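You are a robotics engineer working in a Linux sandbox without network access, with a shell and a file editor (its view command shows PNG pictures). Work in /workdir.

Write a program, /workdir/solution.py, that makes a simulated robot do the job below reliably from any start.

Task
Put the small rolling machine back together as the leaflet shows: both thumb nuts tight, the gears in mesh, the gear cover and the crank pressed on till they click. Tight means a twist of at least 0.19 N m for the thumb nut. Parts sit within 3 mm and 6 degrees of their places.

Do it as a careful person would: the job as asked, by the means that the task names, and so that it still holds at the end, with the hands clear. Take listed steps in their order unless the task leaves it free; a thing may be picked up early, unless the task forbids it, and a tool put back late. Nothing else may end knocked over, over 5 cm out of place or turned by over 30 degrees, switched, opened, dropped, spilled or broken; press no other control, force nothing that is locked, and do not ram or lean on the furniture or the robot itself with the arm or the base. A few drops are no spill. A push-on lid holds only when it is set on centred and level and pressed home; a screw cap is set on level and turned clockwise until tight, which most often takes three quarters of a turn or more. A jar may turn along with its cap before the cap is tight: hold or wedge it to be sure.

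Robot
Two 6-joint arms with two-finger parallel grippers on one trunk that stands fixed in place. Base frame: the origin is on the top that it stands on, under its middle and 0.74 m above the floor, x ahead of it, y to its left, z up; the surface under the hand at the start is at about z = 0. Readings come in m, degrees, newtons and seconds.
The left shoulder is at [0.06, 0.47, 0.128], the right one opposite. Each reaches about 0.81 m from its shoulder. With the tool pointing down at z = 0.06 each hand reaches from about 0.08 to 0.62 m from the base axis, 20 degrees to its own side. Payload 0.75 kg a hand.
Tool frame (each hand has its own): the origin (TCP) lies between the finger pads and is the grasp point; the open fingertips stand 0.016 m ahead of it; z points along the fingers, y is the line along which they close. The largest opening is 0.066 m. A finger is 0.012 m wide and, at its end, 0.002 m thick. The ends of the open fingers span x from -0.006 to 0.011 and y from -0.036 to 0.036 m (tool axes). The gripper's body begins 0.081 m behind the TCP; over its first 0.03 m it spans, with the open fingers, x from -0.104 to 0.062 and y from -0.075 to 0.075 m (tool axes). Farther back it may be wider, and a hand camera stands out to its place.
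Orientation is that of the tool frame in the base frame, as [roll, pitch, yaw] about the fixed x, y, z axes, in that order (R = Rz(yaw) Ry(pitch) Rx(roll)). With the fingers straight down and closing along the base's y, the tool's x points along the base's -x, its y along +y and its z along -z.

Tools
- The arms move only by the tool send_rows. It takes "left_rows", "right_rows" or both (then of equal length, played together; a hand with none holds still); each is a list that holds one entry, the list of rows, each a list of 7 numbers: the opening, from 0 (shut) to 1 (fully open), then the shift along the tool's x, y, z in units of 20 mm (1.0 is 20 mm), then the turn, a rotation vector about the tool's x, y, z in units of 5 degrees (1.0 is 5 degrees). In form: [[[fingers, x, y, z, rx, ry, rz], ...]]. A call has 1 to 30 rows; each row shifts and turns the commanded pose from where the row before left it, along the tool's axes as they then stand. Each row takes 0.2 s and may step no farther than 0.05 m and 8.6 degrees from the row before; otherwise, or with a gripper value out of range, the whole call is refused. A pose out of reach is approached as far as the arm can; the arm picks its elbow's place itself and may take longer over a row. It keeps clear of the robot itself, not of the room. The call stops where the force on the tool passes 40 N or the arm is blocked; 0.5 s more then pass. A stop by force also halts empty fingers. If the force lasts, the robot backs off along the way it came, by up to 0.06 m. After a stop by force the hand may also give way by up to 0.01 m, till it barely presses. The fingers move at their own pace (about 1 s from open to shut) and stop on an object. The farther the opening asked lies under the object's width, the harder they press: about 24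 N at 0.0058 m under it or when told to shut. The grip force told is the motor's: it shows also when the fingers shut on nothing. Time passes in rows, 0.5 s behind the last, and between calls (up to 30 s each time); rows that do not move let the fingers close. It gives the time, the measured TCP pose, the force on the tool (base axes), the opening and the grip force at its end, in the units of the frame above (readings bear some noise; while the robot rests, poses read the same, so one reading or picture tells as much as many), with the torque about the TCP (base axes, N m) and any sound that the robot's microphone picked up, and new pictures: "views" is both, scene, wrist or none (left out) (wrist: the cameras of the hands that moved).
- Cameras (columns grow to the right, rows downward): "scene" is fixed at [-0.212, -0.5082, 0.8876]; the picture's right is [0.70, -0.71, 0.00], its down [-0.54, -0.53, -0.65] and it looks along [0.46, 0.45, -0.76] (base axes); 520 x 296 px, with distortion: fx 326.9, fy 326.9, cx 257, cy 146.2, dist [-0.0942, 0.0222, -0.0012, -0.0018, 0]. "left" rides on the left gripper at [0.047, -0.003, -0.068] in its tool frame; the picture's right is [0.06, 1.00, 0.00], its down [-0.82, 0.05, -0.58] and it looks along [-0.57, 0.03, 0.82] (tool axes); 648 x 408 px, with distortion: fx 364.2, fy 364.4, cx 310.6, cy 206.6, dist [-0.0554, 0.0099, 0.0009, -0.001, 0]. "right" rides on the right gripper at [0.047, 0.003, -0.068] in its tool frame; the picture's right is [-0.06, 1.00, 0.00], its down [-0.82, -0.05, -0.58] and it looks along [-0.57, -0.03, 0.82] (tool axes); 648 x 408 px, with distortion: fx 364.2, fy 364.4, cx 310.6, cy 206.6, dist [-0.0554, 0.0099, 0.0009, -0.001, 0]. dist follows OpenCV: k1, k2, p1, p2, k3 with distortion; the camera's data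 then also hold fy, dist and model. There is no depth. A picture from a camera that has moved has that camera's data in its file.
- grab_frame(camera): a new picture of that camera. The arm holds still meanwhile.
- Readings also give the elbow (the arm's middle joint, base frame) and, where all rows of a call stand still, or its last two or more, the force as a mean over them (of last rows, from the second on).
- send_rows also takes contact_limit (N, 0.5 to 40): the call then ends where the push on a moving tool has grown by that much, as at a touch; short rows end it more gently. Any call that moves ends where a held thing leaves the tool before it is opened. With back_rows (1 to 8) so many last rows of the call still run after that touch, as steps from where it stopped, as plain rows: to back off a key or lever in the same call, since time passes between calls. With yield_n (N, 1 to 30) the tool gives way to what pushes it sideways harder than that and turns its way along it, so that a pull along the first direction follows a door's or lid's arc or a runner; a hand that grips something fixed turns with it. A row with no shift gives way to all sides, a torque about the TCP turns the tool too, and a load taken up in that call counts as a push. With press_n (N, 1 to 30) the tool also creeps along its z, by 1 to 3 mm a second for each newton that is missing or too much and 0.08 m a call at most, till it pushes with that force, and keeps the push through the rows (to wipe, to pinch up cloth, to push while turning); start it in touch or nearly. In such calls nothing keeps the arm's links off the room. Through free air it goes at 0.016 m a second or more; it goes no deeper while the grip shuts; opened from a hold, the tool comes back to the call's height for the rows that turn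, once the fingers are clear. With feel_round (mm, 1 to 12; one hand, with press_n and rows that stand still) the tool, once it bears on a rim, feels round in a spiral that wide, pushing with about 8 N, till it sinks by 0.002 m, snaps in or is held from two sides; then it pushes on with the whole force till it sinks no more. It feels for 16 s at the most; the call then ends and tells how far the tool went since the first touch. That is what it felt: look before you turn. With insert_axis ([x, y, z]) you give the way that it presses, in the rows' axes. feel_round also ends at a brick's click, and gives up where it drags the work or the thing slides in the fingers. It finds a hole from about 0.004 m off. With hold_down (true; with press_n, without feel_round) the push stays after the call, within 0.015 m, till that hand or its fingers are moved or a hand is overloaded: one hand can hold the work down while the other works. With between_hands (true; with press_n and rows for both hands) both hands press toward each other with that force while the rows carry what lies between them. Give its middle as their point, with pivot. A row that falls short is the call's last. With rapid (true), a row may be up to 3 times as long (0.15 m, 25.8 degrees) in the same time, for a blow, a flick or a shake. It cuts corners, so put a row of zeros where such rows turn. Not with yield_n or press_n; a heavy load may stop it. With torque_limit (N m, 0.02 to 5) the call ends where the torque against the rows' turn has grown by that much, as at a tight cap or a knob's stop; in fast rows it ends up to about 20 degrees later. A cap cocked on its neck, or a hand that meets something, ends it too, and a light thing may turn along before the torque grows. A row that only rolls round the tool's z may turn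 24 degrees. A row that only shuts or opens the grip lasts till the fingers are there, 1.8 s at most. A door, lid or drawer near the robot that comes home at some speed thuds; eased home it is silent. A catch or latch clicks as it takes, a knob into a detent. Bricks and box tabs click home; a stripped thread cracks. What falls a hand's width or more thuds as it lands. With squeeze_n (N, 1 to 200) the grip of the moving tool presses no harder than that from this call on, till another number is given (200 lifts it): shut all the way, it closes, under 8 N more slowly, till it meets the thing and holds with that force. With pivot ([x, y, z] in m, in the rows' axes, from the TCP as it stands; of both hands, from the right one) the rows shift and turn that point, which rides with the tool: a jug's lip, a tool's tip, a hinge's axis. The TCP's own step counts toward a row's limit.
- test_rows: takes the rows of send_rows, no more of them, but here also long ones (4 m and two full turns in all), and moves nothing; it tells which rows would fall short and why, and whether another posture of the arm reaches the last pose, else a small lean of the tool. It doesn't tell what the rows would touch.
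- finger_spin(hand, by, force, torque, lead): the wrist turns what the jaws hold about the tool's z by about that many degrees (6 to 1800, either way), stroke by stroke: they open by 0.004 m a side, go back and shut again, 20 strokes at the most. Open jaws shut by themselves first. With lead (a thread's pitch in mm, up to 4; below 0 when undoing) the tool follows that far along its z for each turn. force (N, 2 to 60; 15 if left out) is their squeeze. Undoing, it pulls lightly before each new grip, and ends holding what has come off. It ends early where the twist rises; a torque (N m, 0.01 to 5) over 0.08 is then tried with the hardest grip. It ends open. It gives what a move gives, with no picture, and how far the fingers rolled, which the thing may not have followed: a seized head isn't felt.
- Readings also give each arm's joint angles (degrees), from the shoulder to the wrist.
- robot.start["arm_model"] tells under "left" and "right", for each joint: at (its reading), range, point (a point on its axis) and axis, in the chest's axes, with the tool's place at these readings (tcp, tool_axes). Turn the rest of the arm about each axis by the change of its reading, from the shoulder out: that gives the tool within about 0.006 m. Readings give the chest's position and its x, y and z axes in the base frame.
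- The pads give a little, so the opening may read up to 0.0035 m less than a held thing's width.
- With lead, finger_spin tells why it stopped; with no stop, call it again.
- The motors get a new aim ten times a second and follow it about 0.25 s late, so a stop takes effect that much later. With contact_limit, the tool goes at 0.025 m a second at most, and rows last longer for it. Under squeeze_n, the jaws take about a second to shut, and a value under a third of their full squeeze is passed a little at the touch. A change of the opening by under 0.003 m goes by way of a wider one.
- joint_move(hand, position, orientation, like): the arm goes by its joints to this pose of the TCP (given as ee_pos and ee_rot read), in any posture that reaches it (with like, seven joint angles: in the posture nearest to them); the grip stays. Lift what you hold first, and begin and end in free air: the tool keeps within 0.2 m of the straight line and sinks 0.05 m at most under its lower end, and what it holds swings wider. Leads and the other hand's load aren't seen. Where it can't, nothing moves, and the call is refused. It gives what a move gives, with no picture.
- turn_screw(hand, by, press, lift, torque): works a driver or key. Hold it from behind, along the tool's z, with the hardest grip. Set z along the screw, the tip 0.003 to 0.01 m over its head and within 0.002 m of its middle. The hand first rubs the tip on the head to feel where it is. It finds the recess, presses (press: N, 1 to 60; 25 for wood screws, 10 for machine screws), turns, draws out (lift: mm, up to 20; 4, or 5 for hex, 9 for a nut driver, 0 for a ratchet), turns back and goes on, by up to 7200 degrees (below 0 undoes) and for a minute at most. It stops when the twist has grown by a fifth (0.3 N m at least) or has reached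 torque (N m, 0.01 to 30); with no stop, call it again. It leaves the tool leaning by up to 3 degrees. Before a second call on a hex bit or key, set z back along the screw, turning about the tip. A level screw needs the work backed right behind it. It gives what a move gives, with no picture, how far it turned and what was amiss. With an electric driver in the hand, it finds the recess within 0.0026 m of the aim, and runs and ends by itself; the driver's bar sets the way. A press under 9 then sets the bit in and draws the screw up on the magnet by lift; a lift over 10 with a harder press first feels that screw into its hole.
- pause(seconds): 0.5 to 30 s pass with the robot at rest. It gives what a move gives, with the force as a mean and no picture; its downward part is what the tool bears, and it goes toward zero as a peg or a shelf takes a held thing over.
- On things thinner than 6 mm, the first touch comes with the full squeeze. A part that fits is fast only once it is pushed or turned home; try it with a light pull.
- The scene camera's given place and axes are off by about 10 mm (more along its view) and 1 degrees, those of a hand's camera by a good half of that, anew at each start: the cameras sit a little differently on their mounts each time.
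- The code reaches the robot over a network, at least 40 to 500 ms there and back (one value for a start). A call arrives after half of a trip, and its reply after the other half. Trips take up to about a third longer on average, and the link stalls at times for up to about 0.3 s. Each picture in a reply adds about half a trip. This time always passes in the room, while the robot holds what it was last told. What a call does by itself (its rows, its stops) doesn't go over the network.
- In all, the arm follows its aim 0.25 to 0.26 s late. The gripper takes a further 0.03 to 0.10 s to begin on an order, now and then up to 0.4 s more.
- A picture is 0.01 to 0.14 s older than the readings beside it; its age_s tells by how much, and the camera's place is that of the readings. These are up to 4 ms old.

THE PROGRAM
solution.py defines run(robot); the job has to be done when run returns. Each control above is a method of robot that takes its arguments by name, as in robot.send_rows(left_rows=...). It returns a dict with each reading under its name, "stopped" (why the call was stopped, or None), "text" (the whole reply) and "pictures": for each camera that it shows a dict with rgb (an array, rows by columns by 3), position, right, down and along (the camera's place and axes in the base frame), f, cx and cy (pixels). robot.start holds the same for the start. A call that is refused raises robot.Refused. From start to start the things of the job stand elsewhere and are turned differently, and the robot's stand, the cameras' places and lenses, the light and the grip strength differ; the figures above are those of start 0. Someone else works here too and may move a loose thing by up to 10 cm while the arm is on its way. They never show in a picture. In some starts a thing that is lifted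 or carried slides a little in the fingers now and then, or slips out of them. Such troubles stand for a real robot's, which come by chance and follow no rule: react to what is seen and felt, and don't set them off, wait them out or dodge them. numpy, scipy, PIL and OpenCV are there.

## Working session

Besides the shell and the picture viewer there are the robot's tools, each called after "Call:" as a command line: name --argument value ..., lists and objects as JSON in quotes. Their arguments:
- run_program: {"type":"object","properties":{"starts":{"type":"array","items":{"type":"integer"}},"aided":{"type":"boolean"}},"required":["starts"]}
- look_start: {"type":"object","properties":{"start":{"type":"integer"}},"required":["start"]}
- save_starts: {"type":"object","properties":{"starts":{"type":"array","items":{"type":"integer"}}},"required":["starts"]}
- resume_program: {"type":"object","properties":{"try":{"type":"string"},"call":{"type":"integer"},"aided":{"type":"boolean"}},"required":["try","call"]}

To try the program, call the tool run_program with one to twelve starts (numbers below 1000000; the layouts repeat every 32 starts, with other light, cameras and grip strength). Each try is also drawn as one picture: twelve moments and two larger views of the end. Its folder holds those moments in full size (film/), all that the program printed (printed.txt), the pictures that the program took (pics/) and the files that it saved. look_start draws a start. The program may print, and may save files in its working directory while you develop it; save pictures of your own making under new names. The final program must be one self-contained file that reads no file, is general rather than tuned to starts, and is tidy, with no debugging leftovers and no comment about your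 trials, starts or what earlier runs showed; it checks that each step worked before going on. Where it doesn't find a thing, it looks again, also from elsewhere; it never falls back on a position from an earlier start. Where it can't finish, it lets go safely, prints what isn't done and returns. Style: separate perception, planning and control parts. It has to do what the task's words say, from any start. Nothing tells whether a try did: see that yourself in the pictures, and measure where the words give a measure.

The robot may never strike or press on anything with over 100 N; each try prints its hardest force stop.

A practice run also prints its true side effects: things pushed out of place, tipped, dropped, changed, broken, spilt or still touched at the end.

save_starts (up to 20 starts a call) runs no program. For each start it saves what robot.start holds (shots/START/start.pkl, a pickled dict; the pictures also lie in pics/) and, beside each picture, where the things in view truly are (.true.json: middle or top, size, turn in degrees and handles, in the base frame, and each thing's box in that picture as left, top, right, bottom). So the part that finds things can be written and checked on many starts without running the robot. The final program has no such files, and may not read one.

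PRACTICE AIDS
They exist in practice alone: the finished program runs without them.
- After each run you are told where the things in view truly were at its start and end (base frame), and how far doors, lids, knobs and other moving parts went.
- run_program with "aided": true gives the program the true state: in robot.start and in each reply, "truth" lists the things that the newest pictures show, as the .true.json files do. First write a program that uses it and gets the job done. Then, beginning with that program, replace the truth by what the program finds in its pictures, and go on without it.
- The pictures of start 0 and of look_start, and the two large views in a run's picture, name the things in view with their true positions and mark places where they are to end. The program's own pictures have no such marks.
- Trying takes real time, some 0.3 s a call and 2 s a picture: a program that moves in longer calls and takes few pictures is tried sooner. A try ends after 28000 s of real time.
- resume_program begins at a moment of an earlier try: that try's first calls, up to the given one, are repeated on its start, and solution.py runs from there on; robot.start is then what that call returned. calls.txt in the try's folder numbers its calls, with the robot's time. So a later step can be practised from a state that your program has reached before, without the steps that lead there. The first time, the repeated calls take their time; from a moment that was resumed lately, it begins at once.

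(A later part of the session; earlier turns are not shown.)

```bash
cd /workdir; cat src/d_vision.py
```

```text
# ---------------------------------------------------------------------------
# Perception: fitting a shape to a picture
# ---------------------------------------------------------------------------

LINEAR = ((np.arange(256) / 255) ** 2.2).astype(np.float32)


def sample(image, pixels):
    pixels = np.ascontiguousarray(pixels, np.float32)
    return cv2.remap(image, pixels, None, cv2.INTER_LINEAR, borderMode=cv2.BORDER_REPLICATE)


def edge_channels(gx, gy, weight):
    """Edge directions from colour gradients: two channels regardless of sign, two with it."""
    def total(image):
        return image[..., 0] + image[..., 1] + image[..., 2]
    xx, yy = total(gx * gx), total(gy * gy)
    plain, signed = weight / (xx + yy + 20.0 ** 2), weight / np.sqrt(3 * (xx + yy + 40.0 ** 2))
    return np.dstack([(xx - yy) * plain, 2 * total(gx * gy) * plain, total(gx) * signed, total(gy) * signed])


class Picture:
    """A picture in linear light with its lens, and where the camera stood."""

    def __init__(self, data):
        self.rgb = np.asarray(data["rgb"], np.uint8)
        light = cv2.GaussianBlur(LINEAR[self.rgb], (0, 0), 0.6)
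        self.light = light * np.float32(0.25 / max(np.percentile(light[::4, ::4, 1], 65), 0.01))
        self.size = np.array(self.rgb.shape[1::-1])
        self.focal = np.array([data["f"], data.get("fy", data["f"])])
        self.centre = np.array([data["cx"], data["cy"]])
        self.lens = np.array(data.get("dist", np.zeros(5)), float)
        u, _, v = np.linalg.svd(np.c_[data["right"], data["down"], data["along"]])
        self.pose = pose(u @ v, data["position"])
        self.free = np.zeros(self.rgb.shape[:2], np.float32)
        self.free[3:-3, 3:-3] = 1
        self.joints = None

    def project(self, points):
        """Pixels of points in the camera's frame."""
        depth = np.maximum(points[..., 2], 0.004)
        x, y = points[..., 0] / depth, points[..., 1] / depth
        r = np.minimum(x * x + y * y, 2)
        k1, k2, p1, p2, k3 = self.lens
        bent = np.stack([x * k + 2 * p1 * x * y + p2 * (r + 2 * x * x),
                         y * k + 2 * p2 * x * y + p1 * (r + 2 * y * y)], -1)
        return bent * self.focal + self.centre

    def pixels(self, points):
        """Pixels of points in the base frame."""
        return self.project(apply(inv(self.pose), points))

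    def shows(self, points):
        local = apply(inv(self.pose), np.atleast_2d(points))
        return (sample(self.free, self.project(local)[None])[0] > 0.99) & (local[:, 2] > 0.5 * norm(local))

    def mask_fingers(self, mount, opening):
        outline = np.array([[30, 70, -36], [30, 14, -36], [15.9, 17.4, -20], [8.9, 2.1, 15.5], [8.7, 0, 16],
                            [-1.2, 0, 16], [-25.5, 6.7, -50.3]]) * MM + opening / 2 * Y
        covered = np.zeros(self.free.shape, np.uint8)
        for side in (1, -1):
            pixels = self.project(apply(inv(mount), outline * [1, side, 1]))
            border = self.centre[0] + side * 2000
            polygon = np.vstack([pixels, [[pixels[-1, 0], 900], [border, 900], [border, pixels[0, 1]]]])
            cv2.fillPoly(covered, [np.clip(polygon, -3000, 3000).astype(np.int32)], 1)
        self.free[cv2.dilate(covered, np.ones((7, 7), np.uint8)) > 0] = 0

    @cached_property
    def colours(self):
        """Where the picture shows bare wood, blue and black."""
        red, green, blue = cv2.split(cv2.GaussianBlur(self.light, (0, 0), 1.0) + 1e-3)
        red, blue = np.log(red / green), np.log(blue / green)
        masks = {"wood": (blue > -1.7) & (blue < -0.4) & (red > -0.25) & (red < 0.5) & (green > 0.03),
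                 "blue": (blue > 0.45) & (blue - red > 1.0), "black": (green < 0.07) & (blue > -0.7) & (blue < 0.45)}
        return {name: mask & (self.free > 0) for name, mask in masks.items()}

    def colour_at(self, colour, points):
        """For a sheet of points: 1 where they look like this, and 1 where they are in view."""
        local = apply(inv(self.pose), points).astype(np.float32)
        pixels, ahead = self.project(local), local[..., 2] > 0.5 * norm(local)
        return sample(np.float32(self.colours[colour]), pixels) * ahead, sample(self.free, pixels) * ahead

    @lru_cache(6)
    def edge_map(self, blur):
        if blur:
            return cv2.GaussianBlur(self.edge_map(0), (0, 0), blur) * np.float32(np.hypot(1, blur / 1.5))
        tone = np.sqrt(self.light) * 255
        return edge_channels(cv2.Sobel(tone, -1, 1, 0) / 4, cv2.Sobel(tone, -1, 0, 1) / 4, self.free)

    def find_edges(self, pixels, normals, signs, reach):
        """How far along its normal each pixel is from the likeliest edge, and that edge's strength."""
        half = np.ceil(reach.max()) + 2
        steps = np.arange(-half - 1, half + 1.1, 0.5)
        along = normals[:, ::-1] * [1, -1]
        line = pixels[:, None] + steps[None, :, None] * normals[:, None]
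        light = sum(sample(self.light, line + k * along[:, None]) for k in (-1, 0, 1)) / 3
        tone = np.sqrt(light) * 255
        change, steps = tone[:, 4:] - tone[:, :-4], steps[2:-2]
        strength = norm(change) * (change.sum(2) * signs[:, None] >= 0)
        peaks = np.zeros_like(strength)
        peaks[:, 1:-1] = strength[:, 1:-1] * (strength[:, 1:-1] >= np.maximum(strength[:, :-2], strength[:, 2:]))
        liking = np.minimum(peaks, 50 + 0.1 * peaks) * np.exp(-(steps / reach[:, None]) ** 2)
        liking *= np.abs(steps) <= reach[:, None] + 0.25
        rows, best = np.arange(len(pixels)), liking.argmax(1)
        slope = norm(light[:, 4:] - light[:, :-4])
        near = np.clip(best[:, None] + np.arange(-2, 3), 1, len(steps) - 2)
        top = near[rows, slope[rows[:, None], near].argmax(1)]
        a, b, c = slope[rows, top - 1], slope[rows, top], slope[rows, top + 1]
        offset = steps[top] + 0.5 * np.clip(0.5 * (a - c) / np.minimum(a - 2 * b + c, -1e-9), -1, 1)
        return offset, peaks[rows, best] * (liking[rows, best] > 0)


@dataclass
class Fit:
    pose: np.ndarray        # of the thing, in the base frame
    information: np.ndarray  # what the edges tell of a twist in the thing's frame
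    spread: np.ndarray      # root of the twist's covariance afterwards
    support: float          # share of the edge points in view that lie on an edge
    count: int              # edge points in view
    evidence: float = 0.0   # length of outline that lies on an edge, less the length that does not


def spread_about(pivot, *values):
    """Root of a twist's covariance: so many mm along, and degrees about, axes through a pivot."""
    T = pivot if np.ndim(pivot) == 2 else pose(p=pivot)
    R, p = T[:3, :3], T[:3, 3]
    return np.block([[R, np.cross(p, R.T).T], [np.zeros((3, 3)), R]]) * sigmas(*values)


def visible_edges(picture, shape, T, others):
    eye = picture.pose[:3, 3]
    own_eye = apply(inv(T), eye)
    points, tangents, signs = shape.edges(own_eye)
    seen = ~shape.hides(points, own_eye, -0.35 * MM)
    for other in others:
        seen &= ~other.hides(apply(T, points), eye)
    return points[seen], tangents[seen], signs[seen]


def linearise(picture, T, points, tangents):
    """Pixels, edge normals, and how a twist of the thing moves each pixel along its normal."""
    to_camera = inv(picture.pose) @ T
    pixels = picture.project(apply(to_camera, points))
    moves = np.stack([picture.project(apply(to_camera, points + 1e-5 * e)) - pixels for e in (X, Y, Z)], 1) / 1e-5
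    along = unit(np.einsum("nk,nkc->nc", tangents, moves))
    normals = along[:, ::-1] * [-1, 1]
    slopes = np.einsum("nkc,nc->nk", moves, normals)
    return pixels, normals, np.hstack([slopes, np.cross(points, slopes)])


def search(picture, shape, T, spread, others):
    """The best pose within the spread, by annealing a cloud of poses on the edge map."""
    rng = np.random.default_rng(0)
    points, tangents, signs = visible_edges(picture, shape, T, others)
    near = norm((picture.pixels(apply(T, points)) - picture.centre) / picture.size) < 0.8
    chosen = rng.permutation(np.flatnonzero(near))[:220]
    if len(chosen) < 8:
        return np.zeros(spread.shape[1])
    points, tangents, signs = points[chosen], tangents[chosen], signs[chosen]
    _, normals, J = linearise(picture, T, points, tangents)
    J = J @ spread
    wobble = np.sqrt(np.mean((J * J).sum(1)))
    if wobble < 0.7:
        return np.zeros(spread.shape[1])
    nx, ny = normals.T
    plain = signs == 0
    wanted = np.c_[(nx * nx - ny * ny) * plain, 2 * nx * ny * plain, nx * signs, ny * signs].astype(np.float32)
    to_camera = inv(picture.pose) @ T

    def scores(cloud, blur):
        twists = cloud @ spread.T
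        R = (to_camera[:3, :3] @ Rotation.from_rotvec(twists[:, 3:]).as_matrix()).astype(np.float32)
        moved = points.astype(np.float32) @ R.transpose(0, 2, 1)
        moved += apply(to_camera, twists[:, :3])[:, None].astype(np.float32)
        found = np.einsum("snc,nc->sn", sample(picture.edge_map(blur), picture.project(moved)), wanted)
        return np.minimum(found, 0.9).mean(1) - 0.003 * (cloud * cloud).sum(1)

    blurs = [b for b in (8, 4, 2) if b < wobble / 2] + [1, 1]
    cloud = rng.normal(size=(3000 if wobble > 4 else 800, spread.shape[1])) * 1.2
    cloud[0] = 0
    for blur in blurs:
        root = np.linalg.cholesky(np.linalg.inv(np.eye(J.shape[1]) + J.T @ J / len(J) / (0.6 * blur) ** 2))
        for keep in (40, 15):
            elite = cloud[np.argsort(-scores(cloud, blur))[:keep]]
            cloud = np.vstack([elite, np.repeat(elite, 400 // keep, 0)])
            cloud[keep:] += rng.normal(size=cloud[keep:].shape) @ root.T * rng.uniform(0.2, 1, (len(cloud) - keep, 1))
    return cloud[np.argmax(scores(cloud, 1))]


def locate(picture, shape, guess, spread, others=()):
    """Fit a shape to a picture, from a guess of its pose and the spread of that guess."""
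    k = spread.shape[1]
    z = search(picture, shape, guess, spread, others)
    for reach in (3.0, 2.0, 1.5, 1.5):
        T = guess @ twist(spread @ z)
        points, tangents, signs = visible_edges(picture, shape, T, others)
        seen = picture.shows(apply(T, points)) if len(points) else np.zeros(0, bool)
        if seen.sum() < 8:
            return Fit(guess, np.zeros((6, 6)), spread, 0.0, int(seen.sum()))
        pixels, normals, J = linearise(picture, T, points[seen], tangents[seen])
        offset, strength = picture.find_edges(pixels, normals, signs[seen], np.full(len(pixels), reach))
        share = np.clip(cKDTree(pixels).query(pixels, 2)[0][:, 1] / 1.5, 0.05, 1)
        trust = share * strength ** 2 / (strength ** 2 + 14.0 ** 2) / 0.45 ** 2
        A, step = J @ spread, np.zeros(k)
        for _ in range(5):
            miss = offset - A @ step
            weight = trust / (1 + (miss / (0.35 * reach)) ** 2) ** 2
            H = A.T @ (A * weight[:, None]) + np.eye(k)
            step = np.linalg.solve(H, A.T @ (weight * offset) - z)
        z = z + step
    hits = (np.abs(miss) < 0.9) * np.minimum(strength / 16, 1)
    after = spread @ np.linalg.cholesky(np.linalg.inv(H))
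    return Fit(guess @ twist(spread @ z), J.T @ (J * weight[:, None]), after, share @ hits / share.sum(), len(pixels),
               share @ (1.5 * hits - 0.5))


def track(picture, shape, guess, tight, wide, others=()):
    """Fit a shape that has most likely stayed where it was, but may have moved."""
    best = locate(picture, shape, guess, tight, others)
    for _ in range(3):
        moved = locate(picture, shape, best.pose, wide, others)
        if moved.evidence < best.evidence + 0.08 * abs(best.evidence) + 3:
            break
        best = moved
    return best


def doubt_left(picture, thing, spread, point, others):
    """How far sideways a point of a thing would still be in doubt after a fit, and from how many edge points."""
    points, tangents, _ = visible_edges(picture, thing.shape, thing.pose, others)
    seen = picture.shows(apply(thing.pose, points)) if len(points) else []
    if np.sum(seen) >= 8:
        A = linearise(picture, thing.pose, points[seen], tangents[seen])[2] @ spread / 1.5
        spread = spread @ np.linalg.cholesky(np.linalg.inv(A.T @ A + np.eye(A.shape[1])))
    return np.linalg.norm((spread[:3].T + np.cross(spread[3:].T, point))[:, :2]), np.sum(seen)


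# ---------------------------------------------------------------------------
# Perception: calibrating a hand's camera and its arm
# ---------------------------------------------------------------------------

def fit_mount(shots, mount):
    """How the camera sits on the hand, from (picture, opening) pairs that show the fingers."""
    tool = inv(mount)
    spread = spread_about(mount, 5, 5, 7, 0.5, 0.5, 0.5)
    support = []
    for picture, opening in shots:
        picture.pose = np.eye(4)
        fit = locate(picture, finger_shape(opening), tool, spread)
        support.append(fit.support)
        if fit.support > 0.7:
            tool, spread = fit.pose, fit.spread
    if max(support) <= 0.7:
        raise Trouble("the hand's camera does not show its fingers")
    return inv(tool)


class Calibration:
    """Joint offsets, sag and camera mount of an arm, from views of one thing on the table."""

    PRIOR = np.r_[np.array([1.5, 0.35, 0.35, 3, 3, 4, 0.2, 0.2, 0.3]) * DEG,
                  sigmas(0.5, 0.15, 0.4, 0.1, 0.3, 0.2), sigmas(30, 30, 0.3, 0.02, 0.02, 10)]
    SCATTER = np.diag(sigmas(0.25, 0.25, 0.25, 0.06, 0.06, 0.06) ** 2)

    def __init__(self, chain, mount, landmark):
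        self.chain, self.first_mount, self.first_landmark = chain, mount, landmark
        self.x = np.r_[chain.offsets, chain.sag, np.zeros(12)]
        self.root = np.diag(self.PRIOR)
        self.views, self.misses = [], []

    @property
    def agreeing(self):
        """How many views the calibration explains."""
        return np.sum(np.less(self.misses, 60))

    def mount(self, x=None):
        return twist((self.x if x is None else x)[9:15]) @ self.first_mount

    def landmark(self, x=None):
        return self.first_landmark @ twist((self.x if x is None else x)[15:])

    def seen_from(self, q, x):
        return inv(self.chain.forward(q + self.chain.slack(q, x[:6], x[6:9])) @ self.mount(x)) @ self.landmark(x)

    def miss(self, q, seen, x):
        D = inv(seen) @ self.seen_from(q, x)
        return np.r_[D[:3, 3], rotvec(D[:3, :3])]

    def slopes(self, q, seen):
        here = self.miss(q, seen, self.x)
        return np.array([self.miss(q, seen, self.x + e) - here for e in 1e-6 * np.eye(len(self.x))]).T / 1e-6

    def spread(self, q):
        """How far off the landmark may appear from these joints."""
        A = self.slopes(q, self.seen_from(q, self.x)) @ self.root
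        return np.linalg.cholesky(2 * A @ A.T + 9 * self.SCATTER)

    def take_in(self, picture, shape):
        """Learn from a picture of the landmark; tells whether it shows the landmark well."""
        guess, q = self.landmark(), picture.joints
        spreads = [spread_about(inv(guess) @ picture.pose, 10, 10, 8, 2.5, 2.5, 4)] + [self.spread(q)] * bool(self.views)
        # A wide search can settle on the outline with the lean still wrong, so a second one turns about the top face.
        leaning = spread_about(shape.points[0] * Z, 1.5, 1.5, 4, 3, 3, 1)
        fit = max((track(picture, shape, locate(picture, shape, guess, spread).pose, leaning, leaning)
                   for spread in spreads), key=lambda fit: fit.evidence)
        if fit.support > 0.75:
            self.add(q, inv(picture.pose) @ fit.pose, fit.information)
        return fit.support > 0.75

    def add(self, q, seen, information):
        covariance = np.linalg.inv(information + np.eye(6)) + self.SCATTER
        self.views.append((q, seen, np.linalg.inv(np.linalg.cholesky(covariance))))
        for _ in range(4):
            H, b, self.misses = np.diag(self.PRIOR ** -2), self.x / self.PRIOR ** 2, []
            for joints, found, whiten in self.views:
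                r, A = whiten @ self.miss(joints, found, self.x), whiten @ self.slopes(joints, found)
                self.misses.append(r @ r)
                weight = 1 / (1 + r @ r / 30) if len(self.views) > 3 else 1
                H, b = H + weight * A.T @ A, b + weight * A.T @ r
            self.x = self.x - np.linalg.solve(H, b)
        self.root = np.linalg.cholesky(np.linalg.inv(H))
        self.chain.offsets, self.chain.sag = self.x[:6], self.x[6:9]
```

```bash
cd /workdir; cat src/e_scan.py src/f_bench.py
```

```text
# ---------------------------------------------------------------------------
# Perception: finding things anywhere on the table
# ---------------------------------------------------------------------------

def sheet_of(xs, ys):
    """A grid of points on the table."""
    return np.stack(np.meshgrid(xs, ys, [0.0], indexing="ij"), -1)[:, :, 0]


class Overhead:
    """A picture's edges as they would lie on level planes, to slide outlines over."""

    CELL, LAYER, HALF, MARGIN = 1.5 * MM, 4 * MM, 190, 80

    def __init__(self, picture):
        self.picture = picture
        eye, along = picture.pose[:3, 3], picture.pose[:3, 2]
        self.grid = sheet_of(*(eye + 0.8 * eye[2] * along)[:2, None] + np.arange(-self.HALF, self.HALF) * self.CELL)
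        wood, seen = (cv2.blur(image, (101, 101)) for image in picture.colour_at("wood", self.grid))
        self.on_table = wood > 0.2 * seen + 0.02
        self.tone = cv2.GaussianBlur(np.sqrt(picture.light) * 255, (0, 0), 0.5)

    @lru_cache(10)
    def layer(self, level):
        points = apply(inv(self.picture.pose), self.grid + level * self.LAYER * Z).astype(np.float32)
        pixels = self.picture.project(points)
        free = cv2.erode(sample(self.picture.free, pixels), np.ones((3, 3))) > 0.99
        tone = sample(self.tone, pixels)
        gy, gx = cv2.Sobel(tone, -1, 1, 0) / 4, cv2.Sobel(tone, -1, 0, 1) / 4
        return edge_channels(gx, gy, 1.0), free

    @lru_cache(100)
    def answer(self, level, sector, signed):
        """How well each cell fits an edge whose normal lies in a sector of 15 degrees, in hundredths."""
        channels, free = self.layer(level)
        angle, first = (sector * 15 * DEG, 2) if signed else (sector * 30 * DEG, 0)
        fit = np.float32(np.cos(angle)) * channels[..., first] + np.float32(np.sin(angle)) * channels[..., first + 1]
        fit = cv2.blur(cv2.dilate(100 * fit * np.abs(fit), np.ones((3, 3))), (2, 2), anchor=(0, 0))
        return np.pad(np.where(free, fit, 25).astype(np.int16), self.MARGIN)

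    def candidates(self, shape, rest, most):
        """(score, pose) where the outline of a thing that rests like this fits best."""
        points, normals, signs = outline(shape, rest)
        middle = (points.min(0) + points.max(0)) / 2 * [1, 1, 0]
        period = shape.period if lean_of(rest) < DEG else 2 * np.pi
        n = int(period * norm((points - middle)[:, :2]).max() / (4 * MM)) + 1
        size = 2 * self.HALF
        best, turns = np.full((size, size), -9999, np.int16), np.zeros((size, size))
        for yaw in np.arange(n) * period / n:
            cells = np.rint((points - middle) @ rot(-yaw * Z) / [self.CELL, self.CELL, self.LAYER]).astype(int)
            sectors = np.rint((normals + yaw) / (15 * DEG)).astype(int) % np.where(signs, 24, 12)
            total = np.zeros((size, size), np.int16)
            for (i, j, level), sector, sign in zip(cells + [self.MARGIN, self.MARGIN, 0], sectors, signs):
                total += self.answer(level, sector, sign != 0)[i:i + size, j:j + size]
            turns[total > best] = yaw
            best = np.maximum(best, total)
        best, found = best * self.on_table, []
        for _ in range(most):
            i, j = np.unravel_index(best.argmax(), best.shape)
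            found.append((best[i, j] / len(points) / 100, upright(self.grid[i, j], turns[i, j]) @ pose(p=-middle) @ rest))
            best[max(i - 10, 0):i + 11, max(j - 10, 0):j + 11] = 0
        return found


def outline(shape, rest, most=64):
    """Points, directions of the normals and signs of the level edges that a resting thing shows from above."""
    eye = apply(inv(rest), 5 * Z)
    points, tangents, signs = shape.edges(eye)
    hidden = sum(shape.hides(points, apply(inv(rest), [np.cos(a), np.sin(a), 2]), -0.35 * MM) for a in range(6))
    hidden[len(shape.facing(eye).points):] = 0
    keep = np.flatnonzero((np.abs(tangents @ rest[2, :3]) < 0.3) & (hidden < 2))
    keep = keep[np.unique(np.linspace(0, len(keep) - 1, most).astype(int))]
    tangents = tangents[keep] @ rest[:3, :3].T
    return apply(rest, points[keep]), np.arctan2(-tangents[:, 0], tangents[:, 1]), signs[keep]


def stands_free(picture, thing):
    """Whether a thing is mostly in view, with bare wood round it."""
    if picture.shows(apply(thing.pose, thing.shape.points)).mean() < 0.6:
        return False
    outside = np.ones(picture.free.shape, np.uint8)
    for solid in thing.shape.solid_corners:
        pixels = np.rint(picture.pixels(apply(thing.pose, solid))).astype(np.int32)
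        cv2.fillConvexPoly(outside, cv2.convexHull(pixels), 0)
    gap = cv2.distanceTransform(outside, cv2.DIST_L2, 3) * norm(thing.middle - picture.pose[:3, 3]) / picture.focal[0]
    band = (gap > 4 * MM) & (gap < 12 * MM)
    return picture.colours["wood"][band].sum() > 0.35 * picture.free[band].sum()


def rest_spread(shape, T, across, up=1.5, lean=0.4):
    """The spread of a resting thing whose place is known to so many mm."""
    turn = 0 if shape.period == 0 and lean_of(T) < DEG else 8 if shape is GEAR else 3
    return spread_about(inv(T) @ pose(p=T[:3, 3]), across, across, up, lean, lean, turn)


def sightings(overhead, shape, rest, known=(), rough=False):
    """Fits of the things of one shape that a picture seems to show, apart from known things."""
    picture, fits = overhead.picture, []
    for score, T in overhead.candidates(shape, rest, 2 if shape.corners.max() > 0.03 else 5):
        thing = Thing(shape, T)
        if score < 0.33 or any(other.distance(thing.middle) < 5 * MM for other in known) \
                or not stands_free(picture, thing):
            continue
        spread = rest_spread(shape, T, 4, 10, 3) if rough else rest_spread(shape, T, 2.5)
        guesses = [T, T @ upright((0, 0, 0), np.pi)] if len(shape.flanks) > 1 and shape is not CRANK else [T]
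        fits.append(max((locate(picture, shape, guess, spread, known) for guess in guesses), key=lambda f: f.support))
    return [fit for fit in fits if fit.support > 0.62]


class Search:
    """Gathers the sightings of wanted things from many pictures and weighs them."""

    SURE, LIKELY = 0.55, 0.12

    def __init__(self, wanted, rests, known=()):
        self.wanted, self.rests, self.known = wanted, rests, list(known)
        self.hunches = []

    def add(self, picture):
        overhead, sure = Overhead(picture), self.found(self.SURE)
        for shape in self.missing(self.SURE):
            for rest in self.rests(shape):
                for fit in sightings(overhead, shape, rest, self.known + sure):
                    thing, merit = Thing(shape, fit.pose), fit.support - 0.6
                    quality = merit / norm(thing.middle - picture.pose[:3, 3]) ** 2
                    self.hunches.append((thing, merit, quality))

    def found(self, least=LIKELY):
        """The things that were seen well enough, no two in one place and no more than are wanted."""
        def total(thing):
            return sum(merit for other, merit, _ in self.hunches
                       if other.shape is thing.shape and norm(other.middle - thing.middle) < 15 * MM)

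        chosen = []
        for thing, _, quality in sorted(self.hunches, key=lambda hunch: (-round(total(hunch[0]), 6), -hunch[2])):
            room = sum(other.shape is thing.shape for other in chosen) < self.wanted[thing.shape]
            if room and total(thing) >= least and all(other.distance(thing.middle) > 5 * MM for other in chosen):
                chosen.append(thing)
        return chosen

    def missing(self, least=LIKELY):
        shapes = [thing.shape for thing in self.found(least)]
        return [shape for shape, count in self.wanted.items() if shapes.count(shape) < count]


def rack_guesses(pictures, racked):
    """Likely poses of the rack, from where blue wipers and black tubes stand."""
    cell, margin = 3 * MM, 30
    grid = sheet_of(np.arange(-0.1, 0.65, cell), np.arange(-0.3, 0.7, cell))
    columns = {}
    for shape, colour in ((WIPER, "blue"), (TUBE, "black")):
        hits, seen = np.sum([picture.colour_at(colour, grid + z * Z)
                             for picture in pictures for z in (0.035, 0.065, 0.095, 0.12)], 0)
        columns[shape] = np.pad(cv2.dilate(hits / (seen + 3), np.ones((3, 3))), margin)
    guesses = []
    for yaw in np.arange(0, 360, 2) * DEG:
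        total = 0
        for shape, place in racked:
            if shape in columns:
                i, j = np.rint(rot(yaw * Z) @ place * MM / cell).astype(int)[:2] + margin
                total = total + columns[shape][i:i + grid.shape[0], j:j + grid.shape[1]] * (1 + (shape is WIPER))
        guesses.append((np.max(total), upright(grid.reshape(-1, 3)[np.argmax(total)], yaw)))
    chosen = []
    for _, T in sorted(guesses, key=lambda guess: -guess[0]):
        if all(abs(wrap(yaw_of(T) - yaw_of(other))) > 20 * DEG for other in chosen):
            chosen.append(T)
    return chosen[:3]


class TableMap:
    """Where the pictures have shown bare table, and what follows for wall, leaflets and clutter."""

    CELL = 4 * MM
    XS, YS = np.arange(-0.2, 0.8, CELL), np.arange(-0.8, 0.8, CELL)
    NEAREST_LEAFLET, NEAREST_WALL = 0.41, 0.57

    def __init__(self):
        self.grid = sheet_of(self.XS, self.YS)
        self.wood, self.seen = np.zeros((2,) + self.grid.shape[:2])

    def add(self, picture, things):
        wood, seen = picture.colour_at("wood", self.grid)
        eye = picture.pose[:3, 3]
        seen *= norm(self.grid - eye) < 0.52
        cells = seen > 0
        for thing in things:
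            seen[cells] *= ~thing.hides(self.grid[cells], eye)
        self.wood += wood * seen
        self.seen += seen

    def covered(self, things, margin):
        """The cells under things or within a margin of them."""
        image = np.zeros(self.wood.shape, np.uint8)
        for thing in things:
            cells = (apply(thing.pose, thing.shape.corners)[:, 1::-1] - [self.YS[0], self.XS[0]]) / self.CELL
            cv2.fillConvexPoly(image, cv2.convexHull(np.rint(cells).astype(np.int32)), 1)
        return cv2.distanceTransform(1 - image, cv2.DIST_L2, 3) * self.CELL <= margin

    def clear(self, things):
        """Count the places of these things as table: they are allowed for as things."""
        cells = self.covered(things, 16 * MM)
        self.wood[cells] = self.seen[cells] = 1

    @property
    def bare(self):
        return self.wood > 0.4 * self.seen + 0.3

    def wall(self):
        """How far to the left the table is known to reach."""
        bare = cv2.morphologyEx(self.bare.astype(np.uint8), cv2.MORPH_OPEN, np.ones((5, 5)))
        rows = bare[(self.XS > 0.15) & (self.XS < 0.6)].sum(0) >= 15
        return max(self.NEAREST_WALL, self.YS[rows].max(initial=0))

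    def leaflet_front(self):
        """For each y, the x at which a leaflet may begin."""
        bare = cv2.morphologyEx(self.bare.astype(np.uint8), cv2.MORPH_OPEN, np.ones((5, 5)))
        bare[self.XS < self.NEAREST_LEAFLET] = 1
        blocked = cv2.dilate(bare, np.ones((12, 1)), anchor=(0, 0)) == 0
        blocked[-1] = True
        return self.XS[blocked.argmax(0)]

    def obstacles(self):
        """Points on the leaning leaflets, and over whatever else is not bare table."""
        front = self.leaflet_front()
        foot = np.c_[cv2.erode(front[None], np.ones((1, 3)))[0], self.YS, 0 * front][::3]
        leaflets = [foot + z * np.array([LEAFLET_LEAN, 0, 1]) for z in np.linspace(0, LEAFLET_HEIGHT, 15)]
        strange = cv2.erode(((self.seen > 0.5) & ~self.bare).astype(np.uint8), np.ones((2, 2))) > 0
        strange &= (self.XS[:, None] < front - 0.01) & (self.XS[:, None] > 0.0) & (self.YS < -0.25)
        low = self.grid[::2, ::2][strange[::2, ::2]]
        far = sheet_of(np.arange(0.17, 0.45, 0.025), np.arange(-0.8, -0.42, 0.025)).reshape(-1, 3)
        return np.vstack(leaflets + [low + z * Z for z in (0.015, 0.04)] + [far + z * Z for z in (0.07, 0.115)])

    def free_spots(self, things, radius):
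        """Places on bare table with so much room round them."""
        free = (self.bare & ~self.covered(things, 0)).astype(np.uint8)
        room = cv2.distanceTransform(cv2.morphologyEx(free, cv2.MORPH_CLOSE, np.ones((2, 2))), cv2.DIST_L2, 3)
        return self.grid[::5, ::5][room[::5, ::5] * self.CELL > radius]


class Bench:
    """What is known of the table and the things on it."""

    FOG = 0.185

    def __init__(self, shoulders):
        self.fixtures = [Thing(MAST, np.eye(4))] + [Thing(FOOT, shift(x, y)) for x, y, _ in shoulders]
        self.parts, self.machine, self.rack = [], None, None
        self.table = TableMap()
        self.floor = self.FOG
        self.read_map()

    def read_map(self):
        self.table.clear(self.things())
        self.wall, self.clutter = self.table.wall(), self.table.obstacles()

    def things(self, *skip):
        return [thing for thing in self.fixtures + self.parts + [self.machine, self.rack] if thing and thing not in skip]

    def near(self, thing):
        """The things that may hide this one."""
        return [other for other in self.things(thing) if other.distance(thing.middle) < 0.15]

    def points(self, *skip):
        return np.vstack([self.clutter] + [thing.skin for thing in self.things(*skip)])
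```

```bash
cd /workdir; cat src/g_plan.py src/h_grasp.py
```

```text
# ---------------------------------------------------------------------------
# Planning: free room, routes and views
# ---------------------------------------------------------------------------

DOWN = np.diag([-1.0, 1.0, -1.0])


def tool_frame(p, yaw, tilt=0.0):
    """A tool with level closing line; a tilt above 0 makes its camera look down more steeply."""
    return pose(rot(yaw * Z) @ DOWN @ rot(tilt * Y), p)


class Space:
    """The room that is free for an arm with a given hand and load."""

    FAR = 0.025

    def __init__(self, chain, points, wall, floor, hand, load):
        self.chain, self.hand, self.load = chain, hand, load
        self.points, self.wall, self.floor = points, wall, floor
        self.tree = cKDTree(points)

    def hand_gap(self, T):
        """The least distance of the hand and its load from the things."""
        gap = self.FAR
        for shape, place in [(self.hand, T)] + ([(self.load.shape, T @ self.load.pose)] if self.load else []):
            low, high = shape.bounds + [[-self.FAR], [self.FAR]]
            offsets = self.points - apply(place, (low + high) / 2)
            local = offsets[np.einsum("nk,nk->n", offsets, offsets) < norm(high - low) ** 2 / 4] @ place[:3, :3]
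            local = local[np.all(np.abs(local) < (high - low) / 2, 1)] + (low + high) / 2
            if len(local):
                gap = min(gap, shape.distance(local).min())
        return gap

    def line_gap(self, a, b):
        """The least distance of a line from the things."""
        return self.tree.query(np.linspace(a, b, int(norm(b - a) / 0.015) + 2), distance_upper_bound=0.08)[0].min()

    def gap(self, q, table=True):
        """The least distance of arm, hand and load from things, wall and table."""
        T, axes, joints = self.chain.links(q + self.chain.slack(q))
        corners = apply(T, self.hand.corners)
        body = corners[self.hand.corners[:, 2] < -0.015]
        if self.load:
            corners = np.vstack([corners, apply(T @ self.load.pose, self.load.shape.corners)])
        shoulder, _, elbow, wrist = joints[:4]
        crook = shoulder + rot(-0.195 * axes[1]) @ (elbow - shoulder)
        gaps = [self.hand_gap(T), (corners if table else body)[:, 2].min() - self.floor,
                self.wall - corners[:, 1].max(),
                self.wall - max(crook[1] + 0.005 + 0.045 * abs(axes[1, 1]), wrist[1] + 0.03)]
        for a, b, radius in ((shoulder, crook, 0.035), (crook, elbow, 0.035), (elbow, wrist, 0.035)):
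            gaps.append(self.line_gap(a, b) - radius)
        return min(gaps)

    def sweep_is_free(self, a, b, margin, ends):
        """Whether a move by the joints keeps the margin; near the route's ends less will do."""
        n = int(travel(a, b) / 0.02) + 2
        for i in np.argsort(np.arange(1, n + 1) * 0.618 % 1):
            q = a + (b - a) * (i + 1) / n
            wanted = min([margin] + [gap - MM + 6 * margin * travel(q, end) for end, gap in ends])
            if self.gap(q) < wanted:
                return False
        return True

    def ways_out(self, q):
        """(cost, waypoints) of moves that lift the hand out from among the things."""
        T = self.chain.true_pose(q)
        inward = unit((self.chain.shoulder - T[:3, 3]) * [1, 1, 0])
        first = self.chain.joints_for(shift(z=0.03) @ T)
        ways = [(0.0, [q])]
        for rise, back in itertools.product((0.03, 0.08, 0.14, 0.22), (0.0, 0.06, -0.06)):
            top = self.chain.joints_for(pose(p=rise * Z + back * inward) @ T)
            if top is not None and np.abs(top - q).max() < 80 * DEG:
                ways.append((rise + abs(back), [q, top] if first is None or rise < 0.05 else [q, first, top]))
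        return ways

    def route(self, start, goal, margin):
        """Joint waypoints from start to goal: straight if that is free, else over or round the things."""
        ends = [(start, self.gap(start)), (goal, self.gap(goal))]
        known = {}

        def free(*path):
            for a, b in zip(path, path[1:]):
                key = (a.tobytes(), b.tobytes())
                if key not in known:
                    known[key] = self.sweep_is_free(a, b, margin, ends)
                if not known[key]:
                    return False
            return True

        outs, homes = self.ways_out(start), self.ways_out(goal)
        for (_, out), (_, home) in sorted(itertools.product(outs, homes), key=lambda p: p[0][0] + p[1][0])[:60]:
            if free(*out) and free(*home) and free(out[-1], home[-1]):
                return (out + home[::-1])[1:]
        trees = [[way for _, way in ways if free(*way)] for ways in (outs, homes)]
        rng = np.random.default_rng(0)
        for n in range(900):
            grown, other = trees[n % 2], trees[1 - n % 2]
            q = grown[rng.integers(len(grown))][-1] + rng.normal(size=6) * rng.choice([3, 8, 20]) * DEG
            q = np.clip(q + rng.uniform(0, 0.4) * (other[0][0] - q), Chain.LOW, Chain.HIGH)
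            way, back = (min(tree, key=lambda way: travel(way[-1], q)) for tree in (grown, other))
            if free(way[-1], q):
                grown.append(way + [q])
                if free(q, back[-1]):
                    path = (way + [q] + back[::-1])[::-1 if n % 2 else 1]
                    for i in range(len(path) - 2, 0, -1):
                        if free(path[i - 1], path[i + 1]):
                            del path[i]
                    return path[1:]
        return None


def travel(a, b):
    """About how far the hand's outermost points go between two sets of joints."""
    return np.abs(b - a) @ [0.45, 0.45, 0.4, 0.22, 0.22, 0.12]


def arm_points(chain, q):
    """An arm that stands still, as an obstacle for the other one."""
    T, _, (shoulder, _, elbow, wrist, *_) = chain.links(q + chain.slack(q))
    things = [Thing(ARM_HAND, T)]
    for a, b in ((shoulder, elbow), (elbow, wrist)):
        along = unit(b - a)
        across = unit(np.cross(along, [0.1, 0.2, 1.3]))
        things.append(Thing(ARM_LINK, pose(np.c_[across, np.cross(along, across), along], a)))
    return np.vstack([thing.skin for thing in things])


def strain(q):
    """A cost that grows as joints near their limits and the wrist twists."""
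    room = np.minimum(q - Chain.LOW, Chain.HIGH - q)
    return np.sum(np.maximum(0, 1 - room / (12 * DEG)) ** 2) + 0.15 * q[3] ** 2 + 0.05 * q[5] ** 2


def view_joints(chain, mount, target, distance, bearing, slant, roll):
    """Joints that show a target a little above the picture's middle, clear of the fingers.

    The camera stands at a slant off the vertical, on a bearing counted from that of the shoulder.
    """
    bearing += yaw_to(chain.shoulder - target)
    towards = -np.array([np.sin(slant) * np.cos(bearing), np.sin(slant) * np.sin(bearing), np.cos(slant)])
    eye = target - distance * towards
    right = unit(np.cross(rot((yaw_to(eye - chain.shoulder) + roll) * Z)[:, 0], towards))
    R = np.c_[right, np.cross(towards, right), towards] @ rot(-14 * DEG * X)
    return chain.joints_for(pose(R, eye) @ inv(mount))


def plan_view(space, screens, mount, target, distance, bearing, slant):
    """Joints for a view of a target past the screens, as near to the wished one as may be; None if there are none."""
    changes = itertools.product((0, 0.03, 0.06, 0.1, 0.16), (0, 0.4, -0.4, 1.2, -1.2, np.pi), (0, -0.25, 0.25, 0.5),
                                (0, 0.6, -0.6, 1.2, -1.2, 2, -2, 3))
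    best, least = None, np.inf
    for cost, (farther, aside, lower, roll) in sorted((np.abs(c) @ [8, 0.7, 2, 0.2], c) for c in changes):
        if cost > least:
            break
        q = view_joints(space.chain, mount, target, distance + farther, bearing + aside, slant + lower, roll)
        if q is None or cost + strain(q) > least or space.gap(q) < 18 * MM:
            continue
        eye = (space.chain.true_pose(q) @ mount)[:3, 3]
        if not any(thing.hides(target + 0.01 * np.array([X, Y, -X, -Y]), eye).any() for thing in screens):
            best, least = q, cost + strain(q)
    return best


class Coverage:
    """Chooses views that show what has not been looked at, the likeliest places first."""

    def __init__(self, cells, weights, arms):
        self.cells, self.weights = cells, weights / weights.sum()
        self.views = []
        targets = sheet_of(np.arange(-0.04, 0.62, 0.11), np.arange(-0.44, 0.6, 0.11)).reshape(-1, 3)
        angles = (0, 0, 0), (0, 0.55, 0), (np.pi, 0.4, 0), (1.6, 0.45, 0), (-1.6, 0.45, 0), (0, 0.1, 1.5), (0, 0.1, -1.5)
        for arm, target, view in itertools.product(arms, targets, angles):
            q = view_joints(arm.chain, arm.mount, target, 0.35 + 0.06 * view[1], *view)
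            if q is not None and strain(q) < 1:
                self.views.append((arm, q, self.shown(arm.preview(q))))

    def shown(self, picture):
        return picture.shows(self.cells) & (norm(self.cells - picture.pose[:3, 3]) < 0.45)

    def add(self, picture, things):
        shown = self.shown(picture)
        for thing in things:
            shown[shown] &= ~thing.hides(self.cells[shown], picture.pose[:3, 3])
        self.weights[shown] *= 0.2

    def next_view(self, active):
        """(gain, arm, joints) of the best view that is left, which is then spent."""
        gains = [self.weights[shown].sum() * (1 if arm is active else 0.5) / (1 + travel(arm.q, q))
                 for arm, q, shown in self.views]
        arm, q, shown = self.views.pop(np.argmax(gains))
        return self.weights[shown].sum(), arm, q


# ---------------------------------------------------------------------------
# Planning: grips that suit both where a part waits and where it goes
# ---------------------------------------------------------------------------

PAD = np.array([1.0, 0.0, 9.0]) * MM
TIP_ENDS = np.array([[-5, 0, 16], [9.5, 0, 16]]) * MM
TILTS = np.array([0] + [sign * tilt for tilt in (9, 18, 24, 30, 36, 42, 50) for sign in (1, -1)]) * DEG
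SPARE, RELEASE = 12 * MM, 9 * MM


@dataclass
class Berth:
    """A pose of a part, which it enters and leaves straight up and down over so much height."""
    pose: np.ndarray
    rise: float = 30 * MM


def grip_on(shape, turn, tilt, lowest, pad):
    """The tool's pose in a part's frame, with the fingertips no lower than given."""
    T = tool_frame((0, 0, 0), turn, tilt) @ shift(-pad * MM, 0, -PAD[2])
    return shift(z=max(HANDLING[shape].tips * MM, lowest) - apply(T, TIP_ENDS)[:, 2].min()) @ T


def hand_on(shape):
    """The room that a hand takes as it holds a part and lets go of it."""
    return hand_shape(HANDLING[shape].width, RELEASE / MM)


def clearing(shape):
    """How far the hand rises from a grip until it is clear of the part."""
    return shape.bounds[1, 2] - HANDLING[shape].tips * MM + 14 * MM


def column_cost(space, T, rise, wanted):
    """The cost of moving the tool straight up and down over a pose."""
    joints = [space.chain.joints_for(shift(z=h) @ T) for h in (0, rise / 2, rise)]
    if any(q is None for q in joints) or np.abs(joints[0] - joints[-1]).max() > 70 * DEG:
        return np.inf
    least = np.inf
    for q in joints:
        least = min(least, space.gap(q, table=False))
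        if least < 0.5 * MM:
            return np.inf
    return max(map(strain, joints)) + 3 * max(0, 1 - least / wanted) ** 2


def softness(chain, T):
    """A cost for fine work far out, where the arm gives way."""
    return (norm((T[:3, 3] - chain.shoulder)[:2]) / 0.52) ** 6


def place_options(space, shape, grip, goal):
    """(cost, pose) of the part at its goal, in all its like-looking turns, the best first."""
    period = shape.period or np.pi / 12
    poses = [goal.pose @ upright((0, 0, 0), k * period) for k in range(round(2 * np.pi / period))]
    costs = [column_cost(space, T @ grip, max(goal.rise, clearing(shape)), 6 * MM) for T in poses]
    return sorted(((cost, T) for cost, T in zip(costs, poses) if cost < np.inf), key=lambda option: option[0])


def plan_grip(space, shape, source, goal):
    """(cost, grip) of the best grip for carrying a part from one berth to another; the cost may be endless."""
    best = np.inf, None
    lowest = 1.2 * MM - min(source.pose[2, 3], goal.pose[2, 3])
    turns = HANDLING[shape].turns or np.arange(24) * np.pi / 12
    for tilt in TILTS:
        fixed = 2 * abs(tilt) + softness(space.chain, goal.pose) + 0.45 * softness(space.chain, source.pose)
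        if tilt < 0 and (is_tall(shape) or shape is PLATE):
            fixed += 8 * tilt ** 2
        if best[0] < fixed:
            continue
        grips = [grip_on(shape, turn, tilt, lowest, pad) for turn in turns for pad in HANDLING[shape].pads]
        costs = [column_cost(space, source.pose @ grip, max(source.rise, clearing(shape)), 10 * MM) for grip in grips]
        for k in np.argsort(costs)[:4 if shape.period > TOOTH else 1]:
            if fixed + costs[k] < best[0]:
                for cost, _ in place_options(space, shape, grips[k], goal)[:1]:
                    best = min(best, (fixed + costs[k] + cost, grips[k]), key=lambda option: option[0])
    return best


def plan_relay(giver, taker, shape, source, goal, spots):
    """(cost, berth) of a place on the table where one arm can leave a part for the other."""
    def farness(spot):
        return sum(softness(space.chain, pose(p=spot)) for space in (giver, taker))

    best, tried = (np.inf, None), []
    for spot in sorted(spots, key=farness):
        if best[0] < 2.0 + 0.3 * len(tried) or len(tried) == 8:
            break
        if all(norm(spot - other) > 0.05 for other in tried):
            tried.append(spot)
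            for yaw in np.arange(0, shape.period, 45 * DEG) if shape.period else [0]:
                berth = Berth(upright(spot, yaw))
                cost = plan_grip(taker, shape, berth, goal)[0]
                if cost < best[0]:
                    best = min(best, (cost + plan_grip(giver, shape, source, berth)[0], berth), key=lambda o: o[0])
    return best


def plan_inspection(space, preview, machine, spread, point, hover):
    """Lookouts from which the camera sees the machine past the load, each with its height over the hover."""
    home, options, given = space.chain.joints_for(hover), [], []
    if home is None:
        raise Trouble("the machine is out of reach")
    offsets = [np.zeros(3)] + [r * np.array([np.cos(a), np.sin(a), 0])
                               for r in (0.03, 0.05, 0.08, 0.12, 0.17) for a in (np.arange(8) * np.pi / 4)]
    for rise, offset in itertools.product((0, 0.025, 0.055), offsets):
        T = pose(p=machine.pose[:3, :3] @ offset + rise * Z) @ hover
        q = space.chain.joints_for(T)
        if q is not None and np.abs(q - home).max() < 50 * DEG:
            doubt, count = doubt_left(preview(q), machine, spread, point, [Thing(space.load.shape, T @ space.load.pose)])
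            cost = doubt / (0.25 * MM) + 3 * max(0, 1 - count / 90) + (norm(offset) + rise) / 0.08 + strain(q)
            options.append((cost + 2 * (space.load.shape is WIPER and abs(offset[1]) < 0.02), T, rise))
    for cost, T, rise in sorted(options, key=lambda option: option[0]):
        if any(norm(T[:3, 3] - other) < 0.05 for other in given):
            continue
        joints = [space.chain.joints_for(blend(T, shift(z=rise) @ hover, t)) for t in np.arange(7) / 6]
        if all(q is not None and space.gap(q) > wanted * MM for q, wanted in zip(joints, (6, 2, 1, 0, 0, -0.5, -0.5))):
            say("inspection", (T - hover)[:3, 3] / MM @ machine.pose[:3, :3], "cost %.2f" % cost)  #dev
            given.append(T[:3, 3])
            yield T, rise
    yield hover, 0.0


def plan_stroke(space, nut):
    """(cost, grips) for the longest clockwise turn of a nut; the grips are in the nut's frame."""
    best = np.inf, None
    turns = -np.arange(24) * np.pi / 12
    for tilt in TILTS:
        fixed = 3 * abs(tilt) + softness(space.chain, nut)
        if best[0] < fixed + 1:
            break
        grips = [grip_on(NUT, turn, tilt, 9.5 * MM, 0) for turn in turns]
        joints = [space.chain.joints_for(nut @ grip) for grip in grips]
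        free = [q is not None and np.all(np.minimum(q - Chain.LOW, Chain.HIGH - q) > 2 * DEG)
                and space.gap(q) > 2.5 * MM for q in joints]
        for first in np.flatnonzero(free):
            run = [first]
            while len(run) < 23 and free[(run[-1] + 1) % 24] \
                    and np.abs(joints[(run[-1] + 1) % 24] - joints[run[-1]]).max() < 45 * DEG:
                run.append((run[-1] + 1) % 24)
            cost = fixed + 20 / max(len(run) - 1, 0.01)
            if len(run) > 4 and cost < best[0] and column_cost(space, nut @ grips[first], 0.035, 6 * MM) < np.inf:
                best = cost, [grips[k] for k in run]
    return best


def plan_nudge(space, machine, side):
    """(cost, poses) on which shut fingertips reach in beside a wiper that leans outward and push it upright."""
    best = np.inf, None
    for yaw, tilt, height in itertools.product((90, -90, 75, -75, 105, -105), (35, -35, 45, -45, 60, -60, 75, -75), (80, 62)):
        face = np.sign(yaw * tilt)
        T = tool_frame((0, 0, 0), yaw * DEG, tilt * DEG) @ shift(-(8.7 if tilt > 0 else -1.2) * MM, 0, -16 * MM)
        poses = [machine @ pose(p=np.array([side * (SLOT_X + x), face * y, height]) * MM) @ T
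                 for x, y in ((12, 55), (12, 6), (4.3, 6))]
        joints = [space.chain.joints_for(T) for T in poses]
        if all(q is not None and space.gap(q) > gap * MM for q, gap in zip(joints, (10, 1, -4))):
            cost = max(map(strain, joints)) + softness(space.chain, machine) + (abs(tilt) + abs(abs(yaw) - 90) * 3 - height) / 90
            best = min(best, (cost, poses), key=lambda option: option[0])
    return best
```

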